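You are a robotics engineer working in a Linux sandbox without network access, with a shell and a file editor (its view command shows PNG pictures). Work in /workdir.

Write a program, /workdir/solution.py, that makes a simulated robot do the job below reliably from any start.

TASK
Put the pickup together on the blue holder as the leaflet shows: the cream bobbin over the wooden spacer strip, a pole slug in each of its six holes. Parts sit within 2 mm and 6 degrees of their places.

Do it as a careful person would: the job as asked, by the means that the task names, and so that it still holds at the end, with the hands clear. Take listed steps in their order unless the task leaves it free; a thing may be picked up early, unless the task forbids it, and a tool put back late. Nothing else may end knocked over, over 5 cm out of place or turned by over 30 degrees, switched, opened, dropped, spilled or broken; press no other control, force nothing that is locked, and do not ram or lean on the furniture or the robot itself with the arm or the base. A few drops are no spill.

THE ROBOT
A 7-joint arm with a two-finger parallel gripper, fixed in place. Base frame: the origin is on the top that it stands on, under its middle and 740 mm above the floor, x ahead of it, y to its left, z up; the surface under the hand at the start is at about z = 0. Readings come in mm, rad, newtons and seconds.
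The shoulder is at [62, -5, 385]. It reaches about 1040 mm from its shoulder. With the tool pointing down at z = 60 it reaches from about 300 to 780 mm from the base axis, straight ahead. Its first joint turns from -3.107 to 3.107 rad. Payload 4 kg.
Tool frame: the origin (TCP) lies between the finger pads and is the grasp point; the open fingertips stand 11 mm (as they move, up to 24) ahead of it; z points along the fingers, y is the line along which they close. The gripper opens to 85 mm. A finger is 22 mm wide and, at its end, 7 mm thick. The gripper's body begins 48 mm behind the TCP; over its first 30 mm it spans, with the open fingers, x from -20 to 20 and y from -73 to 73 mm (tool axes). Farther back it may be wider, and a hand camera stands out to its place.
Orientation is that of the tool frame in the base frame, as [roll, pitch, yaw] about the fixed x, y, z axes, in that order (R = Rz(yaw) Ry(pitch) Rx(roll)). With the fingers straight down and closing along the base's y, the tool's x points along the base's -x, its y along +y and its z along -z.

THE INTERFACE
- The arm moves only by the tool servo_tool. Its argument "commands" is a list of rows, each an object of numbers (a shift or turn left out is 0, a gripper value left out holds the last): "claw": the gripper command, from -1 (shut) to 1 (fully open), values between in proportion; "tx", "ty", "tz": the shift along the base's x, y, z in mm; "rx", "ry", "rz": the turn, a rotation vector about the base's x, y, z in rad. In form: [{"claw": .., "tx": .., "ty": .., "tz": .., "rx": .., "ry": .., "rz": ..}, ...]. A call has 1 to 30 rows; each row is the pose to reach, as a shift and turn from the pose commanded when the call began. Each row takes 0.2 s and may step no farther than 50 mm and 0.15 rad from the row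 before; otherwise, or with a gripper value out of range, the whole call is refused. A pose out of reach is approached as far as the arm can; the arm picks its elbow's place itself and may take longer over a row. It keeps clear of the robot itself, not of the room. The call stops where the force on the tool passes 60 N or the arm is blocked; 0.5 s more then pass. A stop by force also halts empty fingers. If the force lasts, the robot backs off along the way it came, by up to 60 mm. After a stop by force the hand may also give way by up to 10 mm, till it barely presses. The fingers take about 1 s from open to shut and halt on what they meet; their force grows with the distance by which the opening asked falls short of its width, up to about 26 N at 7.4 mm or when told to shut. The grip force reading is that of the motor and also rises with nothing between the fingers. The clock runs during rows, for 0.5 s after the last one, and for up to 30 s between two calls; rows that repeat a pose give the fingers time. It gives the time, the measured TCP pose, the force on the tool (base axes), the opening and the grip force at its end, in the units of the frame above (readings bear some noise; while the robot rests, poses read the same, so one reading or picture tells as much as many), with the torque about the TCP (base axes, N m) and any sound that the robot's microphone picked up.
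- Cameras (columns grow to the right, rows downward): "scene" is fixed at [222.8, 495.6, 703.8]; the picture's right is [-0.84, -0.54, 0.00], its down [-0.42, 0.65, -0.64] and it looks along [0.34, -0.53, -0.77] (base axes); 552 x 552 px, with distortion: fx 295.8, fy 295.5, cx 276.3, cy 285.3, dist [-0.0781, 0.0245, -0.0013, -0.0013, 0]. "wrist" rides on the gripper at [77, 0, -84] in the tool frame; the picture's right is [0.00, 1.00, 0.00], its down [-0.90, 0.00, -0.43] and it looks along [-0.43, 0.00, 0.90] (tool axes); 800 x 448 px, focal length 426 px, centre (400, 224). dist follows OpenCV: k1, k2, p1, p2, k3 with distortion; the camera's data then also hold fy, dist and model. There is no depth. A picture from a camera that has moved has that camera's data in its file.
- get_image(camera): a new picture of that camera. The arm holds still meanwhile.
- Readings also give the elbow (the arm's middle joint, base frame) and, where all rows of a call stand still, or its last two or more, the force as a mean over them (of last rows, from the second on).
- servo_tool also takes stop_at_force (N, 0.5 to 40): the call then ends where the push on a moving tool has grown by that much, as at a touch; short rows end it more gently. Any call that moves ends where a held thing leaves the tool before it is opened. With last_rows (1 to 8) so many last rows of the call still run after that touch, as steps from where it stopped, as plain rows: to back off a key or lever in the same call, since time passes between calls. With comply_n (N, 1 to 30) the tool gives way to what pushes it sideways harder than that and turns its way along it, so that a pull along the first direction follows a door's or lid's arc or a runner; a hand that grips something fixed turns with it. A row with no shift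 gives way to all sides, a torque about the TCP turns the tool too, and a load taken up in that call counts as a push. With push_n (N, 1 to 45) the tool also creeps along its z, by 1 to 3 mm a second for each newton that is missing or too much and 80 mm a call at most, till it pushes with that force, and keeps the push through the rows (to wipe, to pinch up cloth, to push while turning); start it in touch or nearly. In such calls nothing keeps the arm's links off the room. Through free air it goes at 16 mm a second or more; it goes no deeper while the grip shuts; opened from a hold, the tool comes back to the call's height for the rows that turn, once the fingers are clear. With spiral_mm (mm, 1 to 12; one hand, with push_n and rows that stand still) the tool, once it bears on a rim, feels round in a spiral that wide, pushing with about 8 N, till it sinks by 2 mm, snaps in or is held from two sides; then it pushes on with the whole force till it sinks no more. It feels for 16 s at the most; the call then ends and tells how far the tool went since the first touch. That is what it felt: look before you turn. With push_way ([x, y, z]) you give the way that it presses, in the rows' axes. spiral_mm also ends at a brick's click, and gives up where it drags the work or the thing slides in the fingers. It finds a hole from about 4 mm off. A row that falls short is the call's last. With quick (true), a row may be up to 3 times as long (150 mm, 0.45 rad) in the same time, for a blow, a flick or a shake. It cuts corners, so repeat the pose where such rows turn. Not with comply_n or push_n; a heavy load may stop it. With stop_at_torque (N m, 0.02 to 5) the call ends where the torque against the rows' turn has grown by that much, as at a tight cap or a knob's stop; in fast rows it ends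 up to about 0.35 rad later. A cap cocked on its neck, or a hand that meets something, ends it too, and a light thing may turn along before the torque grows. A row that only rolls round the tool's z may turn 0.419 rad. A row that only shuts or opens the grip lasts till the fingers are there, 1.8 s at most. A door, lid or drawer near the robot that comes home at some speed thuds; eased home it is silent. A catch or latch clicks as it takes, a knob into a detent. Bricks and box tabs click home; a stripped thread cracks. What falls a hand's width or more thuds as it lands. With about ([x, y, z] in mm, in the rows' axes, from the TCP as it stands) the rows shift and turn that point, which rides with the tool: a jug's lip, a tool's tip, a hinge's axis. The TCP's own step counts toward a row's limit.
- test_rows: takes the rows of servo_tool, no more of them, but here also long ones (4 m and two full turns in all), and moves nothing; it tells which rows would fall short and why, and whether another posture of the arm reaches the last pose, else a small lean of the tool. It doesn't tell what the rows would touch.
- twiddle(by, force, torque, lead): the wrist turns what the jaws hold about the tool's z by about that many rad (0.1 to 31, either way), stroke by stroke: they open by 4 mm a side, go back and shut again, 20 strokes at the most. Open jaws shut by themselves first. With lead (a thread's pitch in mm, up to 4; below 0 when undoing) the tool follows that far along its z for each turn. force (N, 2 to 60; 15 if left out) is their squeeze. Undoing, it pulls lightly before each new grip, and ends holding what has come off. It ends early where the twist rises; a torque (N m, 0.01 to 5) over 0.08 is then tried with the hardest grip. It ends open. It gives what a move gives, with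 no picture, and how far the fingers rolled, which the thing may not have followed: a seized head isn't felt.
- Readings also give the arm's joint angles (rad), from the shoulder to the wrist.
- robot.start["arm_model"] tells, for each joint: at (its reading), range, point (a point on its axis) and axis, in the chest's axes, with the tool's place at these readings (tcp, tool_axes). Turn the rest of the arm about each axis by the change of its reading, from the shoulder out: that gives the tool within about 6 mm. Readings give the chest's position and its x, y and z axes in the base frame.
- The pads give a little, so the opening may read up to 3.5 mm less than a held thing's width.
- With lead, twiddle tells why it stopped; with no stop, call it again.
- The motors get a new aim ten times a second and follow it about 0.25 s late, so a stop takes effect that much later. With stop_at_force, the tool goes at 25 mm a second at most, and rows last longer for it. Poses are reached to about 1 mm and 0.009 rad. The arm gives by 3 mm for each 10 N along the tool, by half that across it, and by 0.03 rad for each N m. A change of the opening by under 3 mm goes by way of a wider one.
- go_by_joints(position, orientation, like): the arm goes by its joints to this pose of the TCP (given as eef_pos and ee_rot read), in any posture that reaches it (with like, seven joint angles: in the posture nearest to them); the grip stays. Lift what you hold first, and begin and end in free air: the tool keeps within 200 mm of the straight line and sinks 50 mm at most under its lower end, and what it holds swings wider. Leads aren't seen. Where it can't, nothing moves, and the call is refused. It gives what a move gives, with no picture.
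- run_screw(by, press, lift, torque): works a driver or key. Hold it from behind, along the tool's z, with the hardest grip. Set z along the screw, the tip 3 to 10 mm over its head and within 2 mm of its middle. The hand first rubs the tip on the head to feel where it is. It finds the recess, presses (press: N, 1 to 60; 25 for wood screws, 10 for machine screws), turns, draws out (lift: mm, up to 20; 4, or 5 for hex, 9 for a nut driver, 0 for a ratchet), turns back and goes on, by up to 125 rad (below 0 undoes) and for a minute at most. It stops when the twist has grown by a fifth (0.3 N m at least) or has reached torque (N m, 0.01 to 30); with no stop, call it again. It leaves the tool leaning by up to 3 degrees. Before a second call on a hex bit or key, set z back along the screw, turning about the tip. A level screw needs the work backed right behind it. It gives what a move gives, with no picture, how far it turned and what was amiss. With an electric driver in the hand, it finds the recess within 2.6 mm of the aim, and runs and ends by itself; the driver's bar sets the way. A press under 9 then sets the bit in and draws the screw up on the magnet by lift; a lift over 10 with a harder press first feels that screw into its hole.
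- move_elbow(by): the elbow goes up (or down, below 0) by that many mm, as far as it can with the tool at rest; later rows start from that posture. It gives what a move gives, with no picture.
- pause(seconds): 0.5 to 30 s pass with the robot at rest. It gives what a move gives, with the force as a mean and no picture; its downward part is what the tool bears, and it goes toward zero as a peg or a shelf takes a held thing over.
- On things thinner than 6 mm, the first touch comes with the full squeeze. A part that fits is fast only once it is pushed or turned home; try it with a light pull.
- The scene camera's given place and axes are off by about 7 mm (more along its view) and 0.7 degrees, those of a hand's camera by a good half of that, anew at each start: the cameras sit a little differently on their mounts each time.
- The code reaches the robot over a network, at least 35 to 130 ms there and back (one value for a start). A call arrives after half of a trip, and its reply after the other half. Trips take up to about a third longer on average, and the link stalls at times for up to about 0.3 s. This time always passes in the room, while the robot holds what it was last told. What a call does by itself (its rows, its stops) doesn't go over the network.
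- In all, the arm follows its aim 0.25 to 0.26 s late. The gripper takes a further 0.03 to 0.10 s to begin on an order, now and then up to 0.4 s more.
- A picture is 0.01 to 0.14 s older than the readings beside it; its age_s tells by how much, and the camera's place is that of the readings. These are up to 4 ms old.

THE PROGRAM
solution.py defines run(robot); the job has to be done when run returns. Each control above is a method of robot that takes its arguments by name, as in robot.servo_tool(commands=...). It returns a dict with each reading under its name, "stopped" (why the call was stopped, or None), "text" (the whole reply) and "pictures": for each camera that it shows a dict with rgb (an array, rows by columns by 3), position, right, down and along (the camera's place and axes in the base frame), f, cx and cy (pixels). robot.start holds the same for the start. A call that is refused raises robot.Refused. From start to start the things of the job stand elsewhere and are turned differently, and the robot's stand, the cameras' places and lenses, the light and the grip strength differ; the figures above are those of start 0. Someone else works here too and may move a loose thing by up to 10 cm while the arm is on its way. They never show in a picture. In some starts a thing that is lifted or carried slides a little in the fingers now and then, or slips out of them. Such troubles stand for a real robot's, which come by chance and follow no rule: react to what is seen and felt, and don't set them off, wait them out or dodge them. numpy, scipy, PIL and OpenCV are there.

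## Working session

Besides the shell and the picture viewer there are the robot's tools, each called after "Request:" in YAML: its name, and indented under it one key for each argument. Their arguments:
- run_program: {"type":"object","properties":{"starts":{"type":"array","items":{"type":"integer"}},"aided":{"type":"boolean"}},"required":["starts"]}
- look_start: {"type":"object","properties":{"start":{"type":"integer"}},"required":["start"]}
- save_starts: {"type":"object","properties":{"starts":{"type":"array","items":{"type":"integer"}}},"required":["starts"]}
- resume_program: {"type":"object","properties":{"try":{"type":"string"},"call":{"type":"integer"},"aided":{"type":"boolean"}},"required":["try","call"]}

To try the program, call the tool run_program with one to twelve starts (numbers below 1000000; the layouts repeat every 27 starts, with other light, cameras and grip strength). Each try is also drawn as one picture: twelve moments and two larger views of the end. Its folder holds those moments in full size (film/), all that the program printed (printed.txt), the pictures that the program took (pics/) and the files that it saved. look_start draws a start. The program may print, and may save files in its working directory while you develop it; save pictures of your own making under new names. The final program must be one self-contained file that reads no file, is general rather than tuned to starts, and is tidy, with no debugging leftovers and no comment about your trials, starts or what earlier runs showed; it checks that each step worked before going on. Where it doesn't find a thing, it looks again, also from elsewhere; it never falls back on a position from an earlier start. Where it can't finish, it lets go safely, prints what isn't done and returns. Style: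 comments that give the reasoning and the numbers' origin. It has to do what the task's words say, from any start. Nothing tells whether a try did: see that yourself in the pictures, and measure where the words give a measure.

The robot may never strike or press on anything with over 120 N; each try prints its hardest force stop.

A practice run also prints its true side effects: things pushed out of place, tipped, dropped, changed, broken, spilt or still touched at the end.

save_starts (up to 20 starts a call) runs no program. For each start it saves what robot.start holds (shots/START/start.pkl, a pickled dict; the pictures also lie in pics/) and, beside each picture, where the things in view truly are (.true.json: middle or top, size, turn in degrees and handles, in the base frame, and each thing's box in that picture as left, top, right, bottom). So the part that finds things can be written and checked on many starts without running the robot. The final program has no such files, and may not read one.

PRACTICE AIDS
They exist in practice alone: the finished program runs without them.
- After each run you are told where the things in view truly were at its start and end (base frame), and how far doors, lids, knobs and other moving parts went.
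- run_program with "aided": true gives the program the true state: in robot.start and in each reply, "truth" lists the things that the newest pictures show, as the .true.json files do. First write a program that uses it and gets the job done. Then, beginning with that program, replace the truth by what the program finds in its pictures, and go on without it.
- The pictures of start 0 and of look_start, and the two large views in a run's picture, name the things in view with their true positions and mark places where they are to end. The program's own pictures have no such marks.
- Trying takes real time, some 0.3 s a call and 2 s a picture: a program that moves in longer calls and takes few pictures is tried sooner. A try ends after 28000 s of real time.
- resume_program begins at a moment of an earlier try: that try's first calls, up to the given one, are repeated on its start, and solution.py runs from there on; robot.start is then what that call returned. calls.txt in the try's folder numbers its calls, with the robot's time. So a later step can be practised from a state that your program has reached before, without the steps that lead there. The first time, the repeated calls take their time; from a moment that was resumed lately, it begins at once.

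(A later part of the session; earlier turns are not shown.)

Request:
run_program:
  starts: [1047,1048,1049,1050,1051,1052,1053,1054,1055,1056]
  aided: false

```text
start 1047: the program ran to its end; ended at 656 s after 535 calls; force stops 0; side effects: none; picture: runs/050_start1047/film.png
truly, at the start (base frame, mm): pickup baseplate middle [748.0, -137.0, 20.0], turned 50.0 degrees; bar magnet middle [535.0, -153.0, 2.0], turned -104.0 degrees; spacer strip middle [665.0, -197.0, 19.0], turned 135.0 degrees; black bobbin middle [495.0, -32.0, 15.0], turned -66.0 degrees; cream bobbin middle [646.0, 8.0, 15.0], turned -37.0 degrees; pole slug middle [684.0, -29.0, 16.0], turned -81.0 degrees; pole slug middle [483.0, 125.0, 2.0], turned -144.0 degrees; pole slug middle [536.0, -79.0, 16.0], turned -61.0 degrees; tailpiece middle [502.0, -233.0, 7.0], turned 132.0 degrees; knob box middle [463.0, -109.0, 11.0], turned 131.0 degrees; string box middle [408.0, -165.0, 9.0], turned 138.0 degrees; saddle bridge middle [547.0, -278.0, 7.0], turned 138.0 degrees; pickup holder middle [612.0, -53.0, 20.0], turned 135.0 degrees; pickup parts board middle [612.0, -53.0, 9.0], turned 135.0 degrees; pick tin middle [354.0, -218.0, 9.0], turned 133.0 degrees; dome knob middle [476.0, -348.0, 9.0], turned 135.0 degrees
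truly, at the end (base frame, mm): pickup baseplate middle [612.0, -53.0, 36.0], turned 135.0 degrees; black bobbin middle [620.0, -46.0, 45.0], turned -45.0 degrees; cream bobbin middle [606.0, -59.0, 44.0], turned -45.0 degrees; pole slug middle [623.0, -77.0, 45.0], turned -119.0 degrees; pole slug middle [588.0, -42.0, 45.0], turned 71.0 degrees; pole slug middle [595.0, -49.0, 45.0], turned 121.0 degrees; pole slug middle [602.0, -56.0, 45.0], turned 30.0 degrees; pole slug middle [609.0, -63.0, 45.0], turned 154.0 degrees; pole slug middle [616.0, -70.0, 45.0], turned -82.0 degrees; knob box middle [463.0, -109.0, 11.0], turned 131.0 degrees; pickup holder middle [612.0, -53.0, 20.0], turned 135.0 degrees; pickup parts board middle [612.0, -53.0, 9.0], turned 135.0 degrees; string box middle [408.0, -165.0, 9.0], turned 138.0 degrees; tailpiece middle [502.0, -233.0, 7.0], turned 132.0 degrees; green mailer left inner wall middle [333.0, -85.0, 2.0], turned to -0.0 degrees (shut 90.0, open 0.0); saddle bridge middle [547.0, -278.0, 7.0], turned 138.0 degrees
truly, parts that move: green mailer left front ear turns from 90 (shut) to 0 (open) degrees: -0 at the start, -0 to -0 on the way, -0 at the end; green mailer left inner wall turns from 90 (shut) to 0 (open) degrees: -0 at the start, -0 to -0 on the way, -0 at the end; green mailer left wall top turns from 90 (shut) to 0 (open) degrees: -0 at the start, -0 to -0 on the way, -0 at the end; green mailer left outer wall turns from 90 (shut) to 0 (open) degrees: -0 at the start, -0 to -0 on the way, -0 at the end; green mailer left back ear turns from 90 (shut) to 0 (open) degrees: 0 at the start, 0 to 0 on the way, 0 at the end; green mailer front wall turns from 90 (shut) to 0 (open) degrees: 0 at the start, 0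 to 0 on the way, 0 at the end; green mailer back wall turns from 90 (shut) to 0 (open) degrees: -0 at the start, -0 to -0 on the way, -0 at the end; green mailer right front ear turns from 90 (shut) to 0 (open) degrees: -0 at the start, -0 to -0 on the way, -0 at the end
The pickup is put together.

start 1048: the program ran to its end; ended at 566 s after 499 calls; force stops 0; side effects: none; picture: runs/050_start1048/film.png
truly, at the start (base frame, mm): pickup baseplate middle [606.0, 453.0, 20.0], turned -124.0 degrees; bar magnet middle [699.0, 308.0, 2.0], turned -101.0 degrees; spacer strip middle [610.0, 331.0, 19.0], turned 180.0 degrees; black bobbin middle [301.0, 291.0, 12.0], turned -105.0 degrees; cream bobbin middle [490.0, 309.0, 15.0], turned 179.0 degrees; pole slug middle [381.0, 506.0, 7.0], turned 9.0 degrees; pole slug middle [246.0, 404.0, 7.0], turned 18.0 degrees; pole slug middle [470.0, 260.0, 7.0], turned -107.0 degrees; pole slug middle [537.0, 476.0, 16.0], turned 117.0 degrees; pickup holder middle [470.0, 395.0, 20.0], turned 180.0 degrees; pickup parts board middle [470.0, 395.0, 9.0], turned 180.0 degrees; green mailer left front ear middle [217.0, 256.0, 2.0], turned to -0.0 degrees (shut 90.0, open 0.0); green mailer front wall middle [100.0, 257.0, 2.0], turned to 0.0 degrees (shut 90.0, open 0.0); knob box middle [405.0, 250.0, 11.0], turned 176.0 degrees; green mailer left wall top middle [263.0, 175.0, 2.0], turned to -0.0 degrees (shut 90.0, open 0.0); green mailer left outer wall middle [229.0, 175.0, 2.0], turned to -0.0 degrees (shut 90.0, open 0.0)
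truly, at the end (base frame, mm): pickup baseplate middle [470.0, 395.0, 36.0], turned -180.0 degrees; black bobbin middle [469.0, 405.0, 45.0], turned 0.0 degrees; cream bobbin middle [470.0, 385.0, 44.0], turned -179.0 degrees; pole slug middle [456.0, 385.0, 45.0], turned 131.0 degrees; pole slug middle [465.0, 385.0, 45.0], turned 20.0 degrees; pole slug middle [485.0, 385.0, 45.0], turned 21.0 degrees; pole slug middle [475.0, 385.0, 45.0], turned -74.0 degrees; pole slug middle [446.0, 385.0, 45.0], turned -135.0 degrees; pole slug middle [495.0, 385.0, 45.0], turned 81.0 degrees; knob box middle [405.0, 250.0, 11.0], turned 176.0 degrees; pickup holder middle [470.0, 395.0, 20.0], turned -180.0 degrees; pickup parts board middle [470.0, 395.0, 9.0], turned 180.0 degrees; string box middle [405.0, 172.0, 9.0], turned -177.0 degrees; tailpiece middle [520.0, 190.0, 7.0], turned 177.0 degrees; green mailer left inner wall middle [296.0, 175.0, 2.0], turned to -0.0 degrees (shut 90.0, open 0.0); saddle bridge middle [583.0, 190.0, 7.0], turned -177.0 degrees
truly, parts that move: green mailer left front ear turns from 90 (shut) to 0 (open) degrees: -0 at the start, -0 to -0 on the way, -0 at the end; green mailer front wall turns from 90 (shut) to 0 (open) degrees: 0 at the start, 0 to 0 on the way, 0 at the end; green mailer left wall top turns from 90 (shut) to 0 (open) degrees: -0 at the start, -0 to -0 on the way, -0 at the end; green mailer left outer wall turns from 90 (shut) to 0 (open) degrees: -0 at the start, -0 to -0 on the way, -0 at the end; green mailer left inner wall turns from 90 (shut) to 0 (open) degrees: -0 at the start, -0 to -0 on the way, -0 at the end; green mailer left back ear turns from 90 (shut) to 0 (open) degrees: 0 at the start, 0 to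 0 on the way, 0 at the end; green mailer back wall turns from 90 (shut) to 0 (open) degrees: -0 at the start, -0 to -0 on the way, -0 at the end; green mailer right front ear turns from 90 (shut) to 0 (open) degrees: -0 at the start, -0 to -0 on the way, -0 at the end
The pickup is put together.

start 1049: the program ran to its end; ended at 713 s after 574 calls; force stops 0; side effects: none; picture: runs/050_start1049/film.png
truly, at the start (base frame, mm): pickup baseplate middle [765.0, -87.0, 16.0], turned -175.0 degrees; bar magnet middle [590.0, -209.0, 2.0], turned -33.0 degrees; spacer strip middle [665.0, -197.0, 19.0], turned 135.0 degrees; black bobbin middle [446.0, 21.0, 15.0], turned 78.0 degrees; cream bobbin middle [382.0, 138.0, 6.0], turned -84.0 degrees; pole slug middle [702.0, 35.0, 7.0], turned -155.0 degrees; pole slug middle [681.0, 23.0, 7.0], turned -22.0 degrees; pole slug middle [632.0, 74.0, 2.0], turned -77.0 degrees; pole slug middle [654.0, 43.0, 7.0], turned -14.0 degrees; pole slug middle [704.0, -34.0, 16.0], turned 130.0 degrees; green mailer left front ear middle [334.0, 27.0, 2.0], turned to -0.0 degrees (shut 90.0, open 0.0); green mailer front wall middle [252.0, 111.0, 2.0], turned to 0.0 degrees (shut 90.0, open 0.0); pickup holder middle [612.0, -53.0, 20.0], turned 135.0 degrees; pickup parts board middle [612.0, -53.0, 9.0], turned 135.0 degrees
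truly, at the end (base frame, mm): pickup baseplate middle [612.0, -53.0, 36.0], turned 135.0 degrees; black bobbin middle [619.0, -46.0, 45.0], turned 135.0 degrees; cream bobbin middle [605.0, -60.0, 44.0], turned -45.0 degrees; pole slug middle [594.0, -49.0, 45.0], turned 150.0 degrees; pole slug middle [623.0, -77.0, 45.0], turned -121.0 degrees; pole slug middle [588.0, -43.0, 45.0], turned 60.0 degrees; pole slug middle [602.0, -56.0, 45.0], turned -152.0 degrees; pole slug middle [609.0, -63.0, 45.0], turned 78.0 degrees; pole slug middle [616.0, -70.0, 45.0], turned 88.0 degrees; pickup holder middle [612.0, -53.0, 20.0], turned 135.0 degrees; pickup parts board middle [612.0, -53.0, 9.0], turned 135.0 degrees; knob box middle [463.0, -109.0, 11.0], turned 131.0 degrees; string box middle [408.0, -165.0, 9.0], turned 138.0 degrees; tailpiece middle [502.0, -233.0, 7.0], turned 132.0 degrees; saddle bridge middle [547.0, -278.0, 7.0], turned 138.0 degrees; green mailer left inner wall middle [333.0, -85.0, 2.0], turned to -0.0 degrees (shut 90.0, open 0.0)
truly, parts that move: green mailer left front ear turns from 90 (shut) to 0 (open) degrees: -0 at the start, -0 to -0 on the way, -0 at the end; green mailer front wall turns from 90 (shut) to 0 (open) degrees: 0 at the start, 0 to 0 on the way, 0 at the end; green mailer left inner wall turns from 90 (shut) to 0 (open) degrees: -0 at the start, -0 to -0 on the way, -0 at the end; green mailer left wall top turns from 90 (shut) to 0 (open) degrees: -0 at the start, -0 to -0 on the way, -0 at the end; green mailer left outer wall turns from 90 (shut) to 0 (open) degrees: -0 at the start, -0 to -0 on the way, -0 at the end; green mailer left back ear turns from 90 (shut) to 0 (open) degrees: 0 at the start, 0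 to 0 on the way, 0 at the end; green mailer back wall turns from 90 (shut) to 0 (open) degrees: -0 at the start, -0 to -0 on the way, -0 at the end; green mailer right front ear turns from 90 (shut) to 0 (open) degrees: -0 at the start, -0 to -0 on the way, -0 at the end
pole slug: there is no free way
The pickup is put together.

start 1050: the program ran to its end; ended at 558 s after 496 calls; force stops 0; side effects: none; picture: runs/050_start1050/film.png
truly, at the start (base frame, mm): pickup baseplate middle [570.0, 235.0, 16.0], turned 140.0 degrees; bar magnet middle [621.0, 398.0, 11.0], turned -84.0 degrees; spacer strip middle [660.0, 331.0, 19.0], turned -180.0 degrees; black bobbin middle [546.0, 472.0, 15.0], turned 156.0 degrees; cream bobbin middle [350.0, 267.0, 6.0], turned 31.0 degrees; pole slug middle [713.0, 507.0, 7.0], turned 172.0 degrees; pole slug middle [405.0, 353.0, 16.0], turned -148.0 degrees; pole slug middle [570.0, 519.0, 7.0], turned -149.0 degrees; thumbwheel middle [560.0, 60.0, 25.0], turned 180.0 degrees; thumbwheel middle [560.0, 20.0, 25.0], turned 180.0 degrees; pick tin middle [455.0, 96.0, 9.0], turned 178.0 degrees; string box middle [455.0, 172.0, 9.0], turned -177.0 degrees; switch tip middle [560.0, -20.0, 23.0], turned -180.0 degrees; thumbwheel block middle [560.0, 20.0, 15.0], turned -180.0 degrees; tailpiece middle [570.0, 190.0, 7.0], turned 177.0 degrees; dome knob middle [633.0, 90.0, 9.0], turned -180.0 degrees
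truly, at the end (base frame, mm): pickup baseplate middle [520.0, 395.0, 36.0], turned -180.0 degrees; black bobbin middle [520.0, 404.0, 45.0], turned -180.0 degrees; cream bobbin middle [520.0, 386.0, 45.0], turned 0.0 degrees; pole slug middle [525.0, 386.0, 45.0], turned 16.0 degrees; pole slug middle [515.0, 386.0, 45.0], turned 13.0 degrees; pole slug middle [535.0, 386.0, 45.0], turned 135.0 degrees; pole slug middle [545.0, 386.0, 45.0], turned 74.0 degrees; pole slug middle [495.0, 385.0, 45.0], turned 160.0 degrees; pole slug middle [505.0, 386.0, 45.0], turned 172.0 degrees; knob box middle [455.0, 250.0, 11.0], turned 176.0 degrees; pickup holder middle [520.0, 395.0, 20.0], turned -180.0 degrees; pickup parts board middle [520.0, 395.0, 9.0], turned -180.0 degrees; string box middle [455.0, 172.0, 9.0], turned -177.0 degrees; tailpiece middle [570.0, 190.0, 7.0], turned 177.0 degrees; green mailer left inner wall middle [346.0, 175.0, 2.0], turned to -0.0 degrees (shut 90.0, open 0.0); pick tin middle [455.0, 96.0, 9.0], turned 178.0 degrees
truly, parts that move: green mailer left front ear turns from 90 (shut) to 0 (open) degrees: -0 at the start, -0 to -0 on the way, -0 at the end; green mailer left inner wall turns from 90 (shut) to 0 (open) degrees: -0 at the start, -0 to -0 on the way, -0 at the end; green mailer left wall top turns from 90 (shut) to 0 (open) degrees: -0 at the start, -0 to -0 on the way, -0 at the end; green mailer left outer wall turns from 90 (shut) to 0 (open) degrees: -0 at the start, -0 to -0 on the way, -0 at the end; green mailer left back ear turns from 90 (shut) to 0 (open) degrees: 0 at the start, 0 to 0 on the way, 0 at the end; green mailer front wall turns from 90 (shut) to 0 (open) degrees: 0 at the start, 0 to 0 on the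 way, 0 at the end; green mailer back wall turns from 90 (shut) to 0 (open) degrees: -0 at the start, -0 to -0 on the way, -0 at the end; green mailer right front ear turns from 90 (shut) to 0 (open) degrees: -0 at the start, -0 to -0 on the way, -0 at the end
The pickup is put together.

start 1051: the program ran to its end; ended at 519 s after 390 calls; force stops 0; side effects: none; picture: runs/050_start1051/film.png
truly, at the start (base frame, mm): pickup baseplate middle [628.0, 459.0, 20.0], turned -29.0 degrees; bar magnet middle [491.0, 469.0, 11.0], turned 82.0 degrees; spacer strip middle [610.0, 331.0, 19.0], turned -180.0 degrees; black bobbin middle [490.0, 316.0, 15.0], turned -93.0 degrees; cream bobbin middle [589.0, 256.0, 12.0], turned -118.0 degrees; pole slug middle [589.0, 394.0, 16.0], turned 118.0 degrees; pole slug middle [547.0, 267.0, 7.0], turned 84.0 degrees; pole slug middle [454.0, 462.0, 16.0], turned -110.0 degrees; tailpiece middle [520.0, 190.0, 7.0], turned 177.0 degrees; saddle bridge middle [583.0, 190.0, 7.0], turned -177.0 degrees; knob box middle [405.0, 250.0, 11.0], turned 176.0 degrees; pickup holder middle [470.0, 395.0, 20.0], turned -180.0 degrees; string box middle [405.0, 172.0, 9.0], turned -177.0 degrees; pickup parts board middle [470.0, 395.0, 9.0], turned -180.0 degrees; thumbwheel middle [510.0, 60.0, 25.0], turned 180.0 degrees; dome knob middle [583.0, 90.0, 9.0], turned -180.0 degrees
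truly, at the end (base frame, mm): pickup baseplate middle [470.0, 395.0, 36.0], turned 179.0 degrees; bar magnet middle [471.0, 395.0, 37.0], turned 0.0 degrees; spacer strip middle [470.0, 385.0, 37.0], turned 179.0 degrees; black bobbin middle [490.0, 316.0, 15.0], turned -93.0 degrees; cream bobbin middle [589.0, 256.0, 12.0], turned -118.0 degrees; pole slug middle [589.0, 394.0, 16.0], turned 118.0 degrees; pole slug middle [547.0, 267.0, 7.0], turned 84.0 degrees; pole slug middle [454.0, 462.0, 16.0], turned -110.0 degrees; pole slug middle [370.0, 350.0, 16.0], turned -1.0 degrees; pickup holder middle [470.0, 395.0, 20.0], turned 180.0 degrees; pickup parts board middle [470.0, 395.0, 9.0], turned -180.0 degrees; knob box middle [405.0, 250.0, 11.0], turned 176.0 degrees; tailpiece middle [520.0, 190.0, 7.0], turned 177.0 degrees; saddle bridge middle [583.0, 190.0, 7.0], turned -177.0 degrees; string box middle [405.0, 172.0, 9.0], turned -177.0 degrees; green mailer left inner wall middle [296.0, 175.0, 2.0], turned to -0.0 degrees (shut 90.0, open 0.0)
truly, parts that move: green mailer left front ear turns from 90 (shut) to 0 (open) degrees: -0 at the start, -0 to -0 on the way, -0 at the end; green mailer left inner wall turns from 90 (shut) to 0 (open) degrees: -0 at the start, -0 to -0 on the way, -0 at the end; green mailer left wall top turns from 90 (shut) to 0 (open) degrees: -0 at the start, -0 to -0 on the way, -0 at the end; green mailer left outer wall turns from 90 (shut) to 0 (open) degrees: -0 at the start, -0 to -0 on the way, -0 at the end; green mailer left back ear turns from 90 (shut) to 0 (open) degrees: 0 at the start, 0 to 0 on the way, 0 at the end; green mailer front wall turns from 90 (shut) to 0 (open) degrees: 0 at the start, 0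 to 0 on the way, 0 at the end; green mailer back wall turns from 90 (shut) to 0 (open) degrees: -0 at the start, -0 to -0 on the way, -0 at the end; green mailer right front ear turns from 90 (shut) to 0 (open) degrees: -0 at the start, -0 to -0 on the way, -0 at the end
magnet: stopped in row 15: the held thing left the tool; the commanded pose is now the measured one
magnet: it isn't under the fingers
magnet: the fingers didn't get it
magnet: the fingers have no room at it
magnet: the fingers have no room at it
magnet: the fingers have no room at it
magnet: the fingers have no room at it
magnet: the fingers have no room at it
magnet: the fingers have no room at it
magnet: the fingers have no room at it
magnet: the fingers have no room at it
magnet: the fingers have no room at it
magnet: the fingers have no room at it
magnet: the fingers have no room at it
magnet: the fingers have no room at it
magnet: the fingers have no room at it
magnet: the fingers have no room at it
magnet: the fingers have no room at it
magnet: the fingers have no room at it
magnet: the fingers didn't get it
magnet: the fingers have no room at it
magnet: the fingers have no room at it
magnet: the fingers didn't get it
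magnet: the fingers have no room at it
magnet: the fingers have no room at it
magnet: the fingers have no room at it
magnet: the fingers have no room at it
Stopped: the magnet couldn't be put in.
Not in place: magnet, black bobbin, cream bobbin, pole slug, pole slug, pole slug, pole slug, pole slug, pole slug.

start 1052: the program ran to its end; ended at 772 s after 644 calls; force stops 0; side effects: none; picture: runs/050_start1052/film.png
truly, at the start (base frame, mm): pickup baseplate middle [743.0, -120.0, 20.0], turned 135.0 degrees; bar magnet middle [589.0, 94.0, 11.0], turned -62.0 degrees; spacer strip middle [665.0, -197.0, 19.0], turned 135.0 degrees; black bobbin middle [576.0, -224.0, 6.0], turned -151.0 degrees; cream bobbin middle [465.0, 153.0, 6.0], turned 65.0 degrees; pole slug middle [552.0, 169.0, 7.0], turned -49.0 degrees; pole slug middle [603.0, -162.0, 16.0], turned -30.0 degrees; pole slug middle [813.0, -89.0, 7.0], turned 136.0 degrees; pole slug middle [445.0, -30.0, 2.0], turned 148.0 degrees; pole slug middle [770.0, -73.0, 2.0], turned -45.0 degrees; pickup holder middle [612.0, -53.0, 20.0], turned 135.0 degrees; pickup parts board middle [612.0, -53.0, 9.0], turned 135.0 degrees; knob box middle [463.0, -109.0, 11.0], turned 131.0 degrees; green mailer left front ear middle [334.0, 27.0, 2.0], turned to -0.0 degrees (shut 90.0, open 0.0); green mailer left inner wall middle [333.0, -85.0, 2.0], turned to -0.0 degrees (shut 90.0, open 0.0); string box middle [408.0, -165.0, 9.0], turned 138.0 degrees
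truly, at the end (base frame, mm): pickup baseplate middle [612.0, -53.0, 36.0], turned 135.0 degrees; black bobbin middle [619.0, -47.0, 45.0], turned 135.0 degrees; cream bobbin middle [605.0, -61.0, 44.0], turned 135.0 degrees; pole slug middle [608.0, -64.0, 45.0], turned 91.0 degrees; pole slug middle [623.0, -78.0, 45.0], turned -102.0 degrees; pole slug middle [601.0, -57.0, 45.0], turned -68.0 degrees; pole slug middle [616.0, -71.0, 45.0], turned -179.0 degrees; pole slug middle [594.0, -50.0, 45.0], turned -128.0 degrees; pole slug middle [587.0, -43.0, 45.0], turned 180.0 degrees; pickup holder middle [612.0, -53.0, 20.0], turned 135.0 degrees; pickup parts board middle [612.0, -53.0, 9.0], turned 135.0 degrees; knob box middle [463.0, -109.0, 11.0], turned 131.0 degrees; string box middle [408.0, -165.0, 9.0], turned 138.0 degrees; tailpiece middle [502.0, -233.0, 7.0], turned 132.0 degrees; saddle bridge middle [547.0, -278.0, 7.0], turned 138.0 degrees; green mailer left inner wall middle [333.0, -85.0, 2.0], turned to -0.0 degrees (shut 90.0, open 0.0)
truly, parts that move: green mailer left front ear turns from 90 (shut) to 0 (open) degrees: -0 at the start, -0 to -0 on the way, -0 at the end; green mailer left inner wall turns from 90 (shut) to 0 (open) degrees: -0 at the start, -0 to -0 on the way, -0 at the end; green mailer left wall top turns from 90 (shut) to 0 (open) degrees: -0 at the start, -0 to -0 on the way, -0 at the end; green mailer left outer wall turns from 90 (shut) to 0 (open) degrees: -0 at the start, -0 to -0 on the way, -0 at the end; green mailer left back ear turns from 90 (shut) to 0 (open) degrees: 0 at the start, 0 to 0 on the way, 0 at the end; green mailer front wall turns from 90 (shut) to 0 (open) degrees: 0 at the start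, 0 to 0 on the way, 0 at the end; green mailer back wall turns from 90 (shut) to 0 (open) degrees: -0 at the start, -0 to -0 on the way, -0 at the end; green mailer right front ear turns from 90 (shut) to 0 (open) degrees: -0 at the start, -0 to -0 on the way, -0 at the end
magnet: stopped in row 4: the held thing left the tool; the commanded pose is now the measured one
The pickup is put together.

start 1053: the program ran to its end; ended at 564 s after 531 calls; force stops 0; side effects: none; picture: runs/050_start1053/film.png
truly, at the start (base frame, mm): pickup baseplate middle [710.0, -7.0, 16.0], turned 159.0 degrees; bar magnet middle [580.0, 135.0, 2.0], turned 120.0 degrees; spacer strip middle [665.0, -197.0, 19.0], turned 135.0 degrees; black bobbin middle [480.0, -43.0, 15.0], turned -39.0 degrees; cream bobbin middle [449.0, 193.0, 6.0], turned -160.0 degrees; pole slug middle [513.0, -144.0, 7.0], turned 8.0 degrees; pole slug middle [483.0, 106.0, 16.0], turned 43.0 degrees; pole slug middle [560.0, 106.0, 16.0], turned 96.0 degrees; green mailer front wall middle [252.0, 111.0, 2.0], turned to 0.0 degrees (shut 90.0, open 0.0); green mailer right front ear middle [168.0, 193.0, 2.0], turned to -0.0 degrees (shut 90.0, open 0.0); green mailer left front ear middle [334.0, 27.0, 2.0], turned to -0.0 degrees (shut 90.0, open 0.0); green mailer middle [194.0, 53.0, 2.0], turned 135.0 degrees; green mailer right outer wall middle [103.0, 144.0, 2.0], turned to -0.0 degrees (shut 90.0, open 0.0); green mailer right wall top middle [79.0, 168.0, 2.0], turned to -0.0 degrees (shut 90.0, open 0.0); green mailer left outer wall middle [286.0, -38.0, 2.0], turned to -0.0 degrees (shut 90.0, open 0.0); green mailer right inner wall middle [56.0,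 192.0, 2.0], turned to -0.0 degrees (shut 90.0, open 0.0)
truly, at the end (base frame, mm): pickup baseplate middle [611.0, -53.0, 36.0], turned 135.0 degrees; black bobbin middle [618.0, -45.0, 45.0], turned -45.0 degrees; cream bobbin middle [605.0, -60.0, 44.0], turned 134.0 degrees; pole slug middle [601.0, -56.0, 45.0], turned -7.0 degrees; pole slug middle [587.0, -42.0, 45.0], turned -2.0 degrees; pole slug middle [622.0, -77.0, 45.0], turned -29.0 degrees; pole slug middle [615.0, -70.0, 45.0], turned 24.0 degrees; pole slug middle [594.0, -49.0, 45.0], turned 0.0 degrees; pole slug middle [608.0, -63.0, 45.0], turned -90.0 degrees; knob box middle [463.0, -109.0, 11.0], turned 131.0 degrees; pickup holder middle [612.0, -53.0, 20.0], turned 135.0 degrees; pickup parts board middle [612.0, -53.0, 9.0], turned 135.0 degrees; string box middle [408.0, -165.0, 9.0], turned 138.0 degrees; tailpiece middle [502.0, -233.0, 7.0], turned 132.0 degrees; green mailer left inner wall middle [333.0, -85.0, 2.0], turned to -0.0 degrees (shut 90.0, open 0.0); saddle bridge middle [547.0, -278.0, 7.0], turned 138.0 degrees
truly, parts that move: green mailer front wall turns from 90 (shut) to 0 (open) degrees: 0 at the start, 0 to 0 on the way, 0 at the end; green mailer right front ear turns from 90 (shut) to 0 (open) degrees: -0 at the start, -0 to -0 on the way, -0 at the end; green mailer left front ear turns from 90 (shut) to 0 (open) degrees: -0 at the start, -0 to -0 on the way, -0 at the end; green mailer right outer wall turns from 90 (shut) to 0 (open) degrees: -0 at the start, -0 to -0 on the way, -0 at the end; green mailer right wall top turns from 90 (shut) to 0 (open) degrees: -0 at the start, -0 to -0 on the way, -0 at the end; green mailer left outer wall turns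 from 90 (shut) to 0 (open) degrees: -0 at the start, -0 to -0 on the way, -0 at the end; green mailer right inner wall turns from 90 (shut) to 0 (open) degrees: -0 at the start, -0 to -0 on the way, -0 at the end; green mailer left inner wall turns from 90 (shut) to 0 (open) degrees: -0 at the start, -0 to -0 on the way, -0 at the end
magnet: the fingers didn't get it
The pickup is put together.

start 1054: the program ran to its end; ended at 599 s after 513 calls; force stops 0; side effects: none; picture: runs/050_start1054/film.png
truly, at the start (base frame, mm): pickup baseplate middle [636.0, 495.0, 11.0], turned -3.0 degrees; bar magnet middle [484.0, 480.0, 11.0], turned -60.0 degrees; spacer strip middle [610.0, 331.0, 19.0], turned 180.0 degrees; black bobbin middle [513.0, 327.0, 15.0], turned -160.0 degrees; cream bobbin middle [492.0, 248.0, 13.0], turned 172.0 degrees; pole slug middle [459.0, 347.0, 16.0], turned -124.0 degrees; pole slug middle [361.0, 490.0, 7.0], turned -88.0 degrees; pole slug middle [668.0, 322.0, 16.0], turned -110.0 degrees; pole slug middle [497.0, 288.0, 7.0], turned 68.0 degrees; pole slug middle [590.0, 299.0, 7.0], turned -129.0 degrees; pickup holder middle [470.0, 395.0, 20.0], turned 180.0 degrees; knob box middle [405.0, 250.0, 11.0], turned 176.0 degrees; pickup parts board middle [470.0, 395.0, 9.0], turned 180.0 degrees; string box middle [405.0, 172.0, 9.0], turned -177.0 degrees; tailpiece middle [524.0, 188.0, 7.0], turned 173.0 degrees; green mailer left inner wall middle [296.0, 175.0, 2.0], turned to -0.0 degrees (shut 90.0, open 0.0)
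truly, at the end (base frame, mm): pickup baseplate middle [470.0, 394.0, 36.0], turned -180.0 degrees; black bobbin middle [470.0, 404.0, 45.0], turned -180.0 degrees; cream bobbin middle [470.0, 385.0, 44.0], turned 179.0 degrees; pole slug middle [455.0, 385.0, 45.0], turned 153.0 degrees; pole slug middle [474.0, 385.0, 45.0], turned 13.0 degrees; pole slug middle [445.0, 385.0, 45.0], turned -74.0 degrees; pole slug middle [484.0, 385.0, 45.0], turned 14.0 degrees; pole slug middle [465.0, 385.0, 45.0], turned 23.0 degrees; pole slug middle [494.0, 385.0, 45.0], turned 136.0 degrees; knob box middle [405.0, 250.0, 11.0], turned 176.0 degrees; pickup holder middle [470.0, 395.0, 20.0], turned 180.0 degrees; pickup parts board middle [470.0, 395.0, 9.0], turned 180.0 degrees; string box middle [405.0, 172.0, 9.0], turned -177.0 degrees; tailpiece middle [524.0, 188.0, 7.0], turned 173.0 degrees; green mailer left inner wall middle [296.0, 175.0, 2.0], turned to -0.0 degrees (shut 90.0, open 0.0); pick tin middle [405.0, 96.0, 9.0], turned 178.0 degrees
truly, parts that move: green mailer left inner wall turns from 90 (shut) to 0 (open) degrees: -0 at the start, -0 to -0 on the way, -0 at the end; green mailer left front ear turns from 90 (shut) to 0 (open) degrees: -0 at the start, -0 to -0 on the way, -0 at the end; green mailer left wall top turns from 90 (shut) to 0 (open) degrees: -0 at the start, -0 to -0 on the way, -0 at the end; green mailer left outer wall turns from 90 (shut) to 0 (open) degrees: -0 at the start, -0 to -0 on the way, -0 at the end; green mailer left back ear turns from 90 (shut) to 0 (open) degrees: 0 at the start, 0 to 0 on the way, 0 at the end; green mailer front wall turns from 90 (shut) to 0 (open) degrees: 0 at the start, 0 to 0 on the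 way, 0 at the end; green mailer back wall turns from 90 (shut) to 0 (open) degrees: -0 at the start, -0 to -0 on the way, -0 at the end; green mailer right front ear turns from 90 (shut) to 0 (open) degrees: -0 at the start, -0 to -0 on the way, -0 at the end
The pickup is put together.

start 1055: the program ran to its end; ended at 728 s after 613 calls; force stops 0; side effects: none; picture: runs/050_start1055/film.png
truly, at the start (base frame, mm): pickup baseplate middle [610.0, 440.0, 20.0], turned -180.0 degrees; bar magnet middle [491.0, 480.0, 11.0], turned -35.0 degrees; spacer strip middle [610.0, 331.0, 19.0], turned -180.0 degrees; black bobbin middle [186.0, 389.0, 6.0], turned 147.0 degrees; cream bobbin middle [412.0, 478.0, 15.0], turned -28.0 degrees; pole slug middle [409.0, 523.0, 7.0], turned 21.0 degrees; pole slug middle [549.0, 483.0, 16.0], turned 15.0 degrees; knob box middle [405.0, 250.0, 11.0], turned 176.0 degrees; pickup holder middle [470.0, 395.0, 20.0], turned -180.0 degrees; tailpiece middle [520.0, 190.0, 7.0], turned 177.0 degrees; string box middle [405.0, 172.0, 9.0], turned -177.0 degrees; pickup parts board middle [470.0, 395.0, 9.0], turned -180.0 degrees; saddle bridge middle [583.0, 190.0, 7.0], turned -177.0 degrees; pick tin middle [405.0, 96.0, 9.0], turned 178.0 degrees; thumbwheel middle [510.0, 60.0, 25.0], turned 180.0 degrees; green mailer left inner wall middle [296.0, 175.0, 2.0], turned to -0.0 degrees (shut 90.0, open 0.0)
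truly, at the end (base frame, mm): pickup baseplate middle [471.0, 395.0, 36.0], turned 180.0 degrees; black bobbin middle [471.0, 405.0, 45.0], turned 180.0 degrees; cream bobbin middle [471.0, 385.0, 44.0], turned 0.0 degrees; pole slug middle [486.0, 385.0, 45.0], turned -169.0 degrees; pole slug middle [456.0, 385.0, 45.0], turned 169.0 degrees; pole slug middle [476.0, 385.0, 45.0], turned -18.0 degrees; pole slug middle [496.0, 385.0, 45.0], turned -41.0 degrees; pole slug middle [446.0, 385.0, 45.0], turned 76.0 degrees; pole slug middle [466.0, 385.0, 45.0], turned -28.0 degrees; knob box middle [405.0, 250.0, 11.0], turned 176.0 degrees; pickup holder middle [470.0, 395.0, 20.0], turned 180.0 degrees; pickup parts board middle [470.0, 395.0, 9.0], turned 180.0 degrees; string box middle [405.0, 172.0, 9.0], turned -177.0 degrees; tailpiece middle [520.0, 190.0, 7.0], turned 177.0 degrees; green mailer left inner wall middle [296.0, 175.0, 2.0], turned to -0.0 degrees (shut 90.0, open 0.0); pick tin middle [405.0, 96.0, 9.0], turned 178.0 degrees
truly, parts that move: green mailer left inner wall turns from 90 (shut) to 0 (open) degrees: -0 at the start, -0 to -0 on the way, -0 at the end; green mailer left front ear turns from 90 (shut) to 0 (open) degrees: -0 at the start, -0 to -0 on the way, -0 at the end; green mailer left wall top turns from 90 (shut) to 0 (open) degrees: -0 at the start, -0 to -0 on the way, -0 at the end; green mailer left outer wall turns from 90 (shut) to 0 (open) degrees: -0 at the start, -0 to -0 on the way, -0 at the end; green mailer left back ear turns from 90 (shut) to 0 (open) degrees: 0 at the start, 0 to 0 on the way, 0 at the end; green mailer front wall turns from 90 (shut) to 0 (open) degrees: 0 at the start, 0 to 0 on the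 way, 0 at the end; green mailer back wall turns from 90 (shut) to 0 (open) degrees: -0 at the start, -0 to -0 on the way, -0 at the end; green mailer right front ear turns from 90 (shut) to 0 (open) degrees: -0 at the start, -0 to -0 on the way, -0 at the end
The pickup is put together.

start 1056: the program ran to its end; ended at 561 s after 499 calls; force stops 0; side effects: none; picture: runs/050_start1056/film.png
truly, at the start (base frame, mm): pickup baseplate middle [636.0, 444.0, 20.0], turned -76.0 degrees; bar magnet middle [618.0, 240.0, 2.0], turned 9.0 degrees; spacer strip middle [660.0, 331.0, 19.0], turned -180.0 degrees; black bobbin middle [342.0, 318.0, 15.0], turned 35.0 degrees; cream bobbin middle [601.0, 283.0, 6.0], turned -175.0 degrees; pole slug middle [523.0, 521.0, 7.0], turned 180.0 degrees; pole slug middle [455.0, 508.0, 7.0], turned 6.0 degrees; pole slug middle [500.0, 300.0, 7.0], turned 141.0 degrees; pole slug middle [378.0, 387.0, 16.0], turned 140.0 degrees; pole slug middle [281.0, 434.0, 7.0], turned -78.0 degrees; pole slug middle [581.0, 339.0, 16.0], turned 30.0 degrees; knob box middle [455.0, 250.0, 11.0], turned 176.0 degrees; green mailer left front ear middle [267.0, 256.0, 2.0], turned to -0.0 degrees (shut 90.0, open 0.0); green mailer left inner wall middle [346.0, 175.0, 2.0], turned to -0.0 degrees (shut 90.0, open 0.0); green mailer left wall top middle [313.0, 175.0, 2.0], turned to -0.0 degrees (shut 90.0, open 0.0); string box middle [455.0, 172.0, 9.0], turned -177.0 degrees
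truly, at the end (base frame, mm): pickup baseplate middle [520.0, 395.0, 36.0], turned -180.0 degrees; black bobbin middle [520.0, 406.0, 45.0], turned 0.0 degrees; cream bobbin middle [520.0, 385.0, 44.0], turned -180.0 degrees; pole slug middle [495.0, 385.0, 45.0], turned 135.0 degrees; pole slug middle [515.0, 385.0, 45.0], turned -23.0 degrees; pole slug middle [505.0, 385.0, 45.0], turned 46.0 degrees; pole slug middle [545.0, 385.0, 45.0], turned 110.0 degrees; pole slug middle [525.0, 385.0, 45.0], turned -135.0 degrees; pole slug middle [535.0, 385.0, 45.0], turned 3.0 degrees; pickup holder middle [520.0, 395.0, 20.0], turned 180.0 degrees; pickup parts board middle [520.0, 395.0, 9.0], turned 180.0 degrees; knob box middle [455.0, 250.0, 11.0], turned 176.0 degrees; string box middle [455.0, 172.0, 9.0], turned -177.0 degrees; tailpiece middle [570.0, 190.0, 7.0], turned 177.0 degrees; saddle bridge middle [633.0, 189.0, 7.0], turned -177.0 degrees; green mailer left inner wall middle [346.0, 175.0, 2.0], turned to -0.0 degrees (shut 90.0, open 0.0)
truly, parts that move: green mailer left front ear turns from 90 (shut) to 0 (open) degrees: -0 at the start, -0 to -0 on the way, -0 at the end; green mailer left inner wall turns from 90 (shut) to 0 (open) degrees: -0 at the start, -0 to -0 on the way, -0 at the end; green mailer left wall top turns from 90 (shut) to 0 (open) degrees: -0 at the start, -0 to -0 on the way, -0 at the end; green mailer left outer wall turns from 90 (shut) to 0 (open) degrees: -0 at the start, -0 to -0 on the way, -0 at the end; green mailer left back ear turns from 90 (shut) to 0 (open) degrees: 0 at the start, 0 to 0 on the way, 0 at the end; green mailer front wall turns from 90 (shut) to 0 (open) degrees: 0 at the start, 0 to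 0 on the way, 0 at the end; green mailer back wall turns from 90 (shut) to 0 (open) degrees: -0 at the start, -0 to -0 on the way, -0 at the end; green mailer right front ear turns from 90 (shut) to 0 (open) degrees: -0 at the start, -0 to -0 on the way, -0 at the end
magnet: the fingers didn't get it
The pickup is put together.
```

```bash
cd /workdir; md5sum solution.py; cat runs/050_start1051/printed.txt | head -8; sed -n 150,390p runs/050_start1051/calls.txt | cut -c1-150 | awk 'NR<130'; ls runs/050_start1051 runs/050_start1051/pics | head -40
```

```text
eac5d6a594194fdeb5daae7df6ac24dd  solution.py
magnet: stopped in row 15: the held thing left the tool; the commanded pose is now the measured one
magnet: it isn't under the fingers
magnet: the fingers didn't get it
magnet: the fingers have no room at it
magnet: the fingers have no room at it
magnet: the fingers have no room at it
magnet: the fingers have no room at it
magnet: the fingers have no room at it
150 211.5 s servo_tool
151 212.5 s servo_tool
152 214.0 s servo_tool
153 215.8 s servo_tool
154 217.1 s servo_tool
155 217.2 s get_image
156 218.2 s servo_tool
157 218.4 s get_image
158 219.6 s servo_tool
159 219.7 s get_image
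160 223.7 s servo_tool
161 227.4 s servo_tool
162 231.0 s servo_tool
163 234.0 s servo_tool
164 234.2 s get_image
165 236.2 s servo_tool
166 237.5 s servo_tool
167 239.3 s servo_tool
168 240.3 s servo_tool
169 240.6 s get_image
170 241.7 s servo_tool
171 241.8 s get_image
172 243.0 s servo_tool
173 243.2 s get_image
174 246.5 s servo_tool
175 247.9 s servo_tool
176 250.8 s servo_tool
177 250.9 s get_image
178 253.2 s servo_tool
179 254.4 s servo_tool
180 256.4 s servo_tool
181 257.6 s servo_tool
182 257.8 s get_image
183 258.9 s servo_tool
184 259.0 s get_image
185 260.2 s servo_tool
186 260.4 s get_image
187 263.9 s servo_tool
188 267.5 s servo_tool
189 271.2 s servo_tool
190 273.2 s servo_tool
191 273.3 s get_image
192 275.4 s servo_tool
193 276.7 s servo_tool
194 278.6 s servo_tool
195 279.8 s servo_tool
196 279.9 s get_image
197 281.0 s servo_tool
198 281.1 s get_image
199 282.4 s servo_tool
200 282.5 s get_image
201 285.9 s servo_tool
202 287.3 s servo_tool
203 287.5 s get_image
204 288.3 s servo_tool
205 289.9 s servo_tool
206 291.2 s servo_tool
207 291.3 s get_image
208 292.4 s servo_tool
209 292.5 s get_image
210 293.8 s servo_tool
211 293.9 s get_image
212 297.0 s servo_tool
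213 298.5 s servo_tool
214 298.6 s get_image
215 299.5 s servo_tool
216 299.6 s get_image
217 300.4 s servo_tool
218 302.8 s servo_tool
219 302.9 s get_image
220 304.1 s servo_tool
221 305.4 s servo_tool
222 307.2 s servo_tool
223 308.7 s servo_tool
224 308.8 s get_image
225 310.0 s servo_tool
226 310.2 s get_image
227 311.6 s servo_tool
228 311.7 s get_image
229 315.1 s servo_tool
230 315.2 s get_image
231 316.6 s servo_tool
232 316.7 s get_image
233 319.6 s servo_tool
234 319.7 s get_image
235 324.2 s servo_tool
236 324.4 s get_image
237 325.6 s servo_tool
238 325.8 s get_image
239 327.9 s servo_tool
240 328.0 s get_image
241 330.7 s servo_tool
242 330.9 s get_image
243 332.1 s servo_tool
244 332.3 s get_image
245 335.1 s servo_tool
246 335.2 s get_image
247 340.0 s servo_tool
248 340.2 s get_image
249 341.4 s servo_tool
250 341.6 s get_image
251 343.6 s servo_tool
252 343.8 s get_image
253 346.4 s servo_tool
254 346.6 s get_image
255 347.8 s servo_tool
256 348.0 s get_image
257 350.8 s servo_tool
258 351.0 s get_image
259 355.5 s servo_tool
260 355.7 s get_image
261 357.0 s servo_tool
262 357.2 s get_image
263 359.2 s servo_tool
264 359.4 s get_image
265 362.2 s servo_tool
266 362.3 s get_image
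267 363.5 s servo_tool
268 363.7 s get_image
269 366.5 s servo_tool
270 366.6 s get_image
271 371.1 s servo_tool
272 371.2 s get_image
273 372.5 s servo_tool
274 372.7 s get_image
275 374.7 s servo_tool
276 374.9 s get_image
277 377.6 s servo_tool
278 377.8 s get_image
runs/050_start1051:
calls.txt
film
film.png
pics
printed.txt
solution.py

runs/050_start1051/pics:
000_scene.json
000_scene.png
000_wrist.json
000_wrist.png
002_wrist.json
002_wrist.png
004_wrist.json
004_wrist.png
007_wrist.json
007_wrist.png
010_wrist.json
010_wrist.png
012_wrist.json
012_wrist.png
015_wrist.json
015_wrist.png
017_wrist.json
017_wrist.png
022_wrist.json
022_wrist.png
024_wrist.json
024_wrist.png
030_wrist.json
030_wrist.png
032_wrist.json
032_wrist.png
034_wrist.json
034_wrist.png
037_wrist.json
037_wrist.png
039_wrist.json
```

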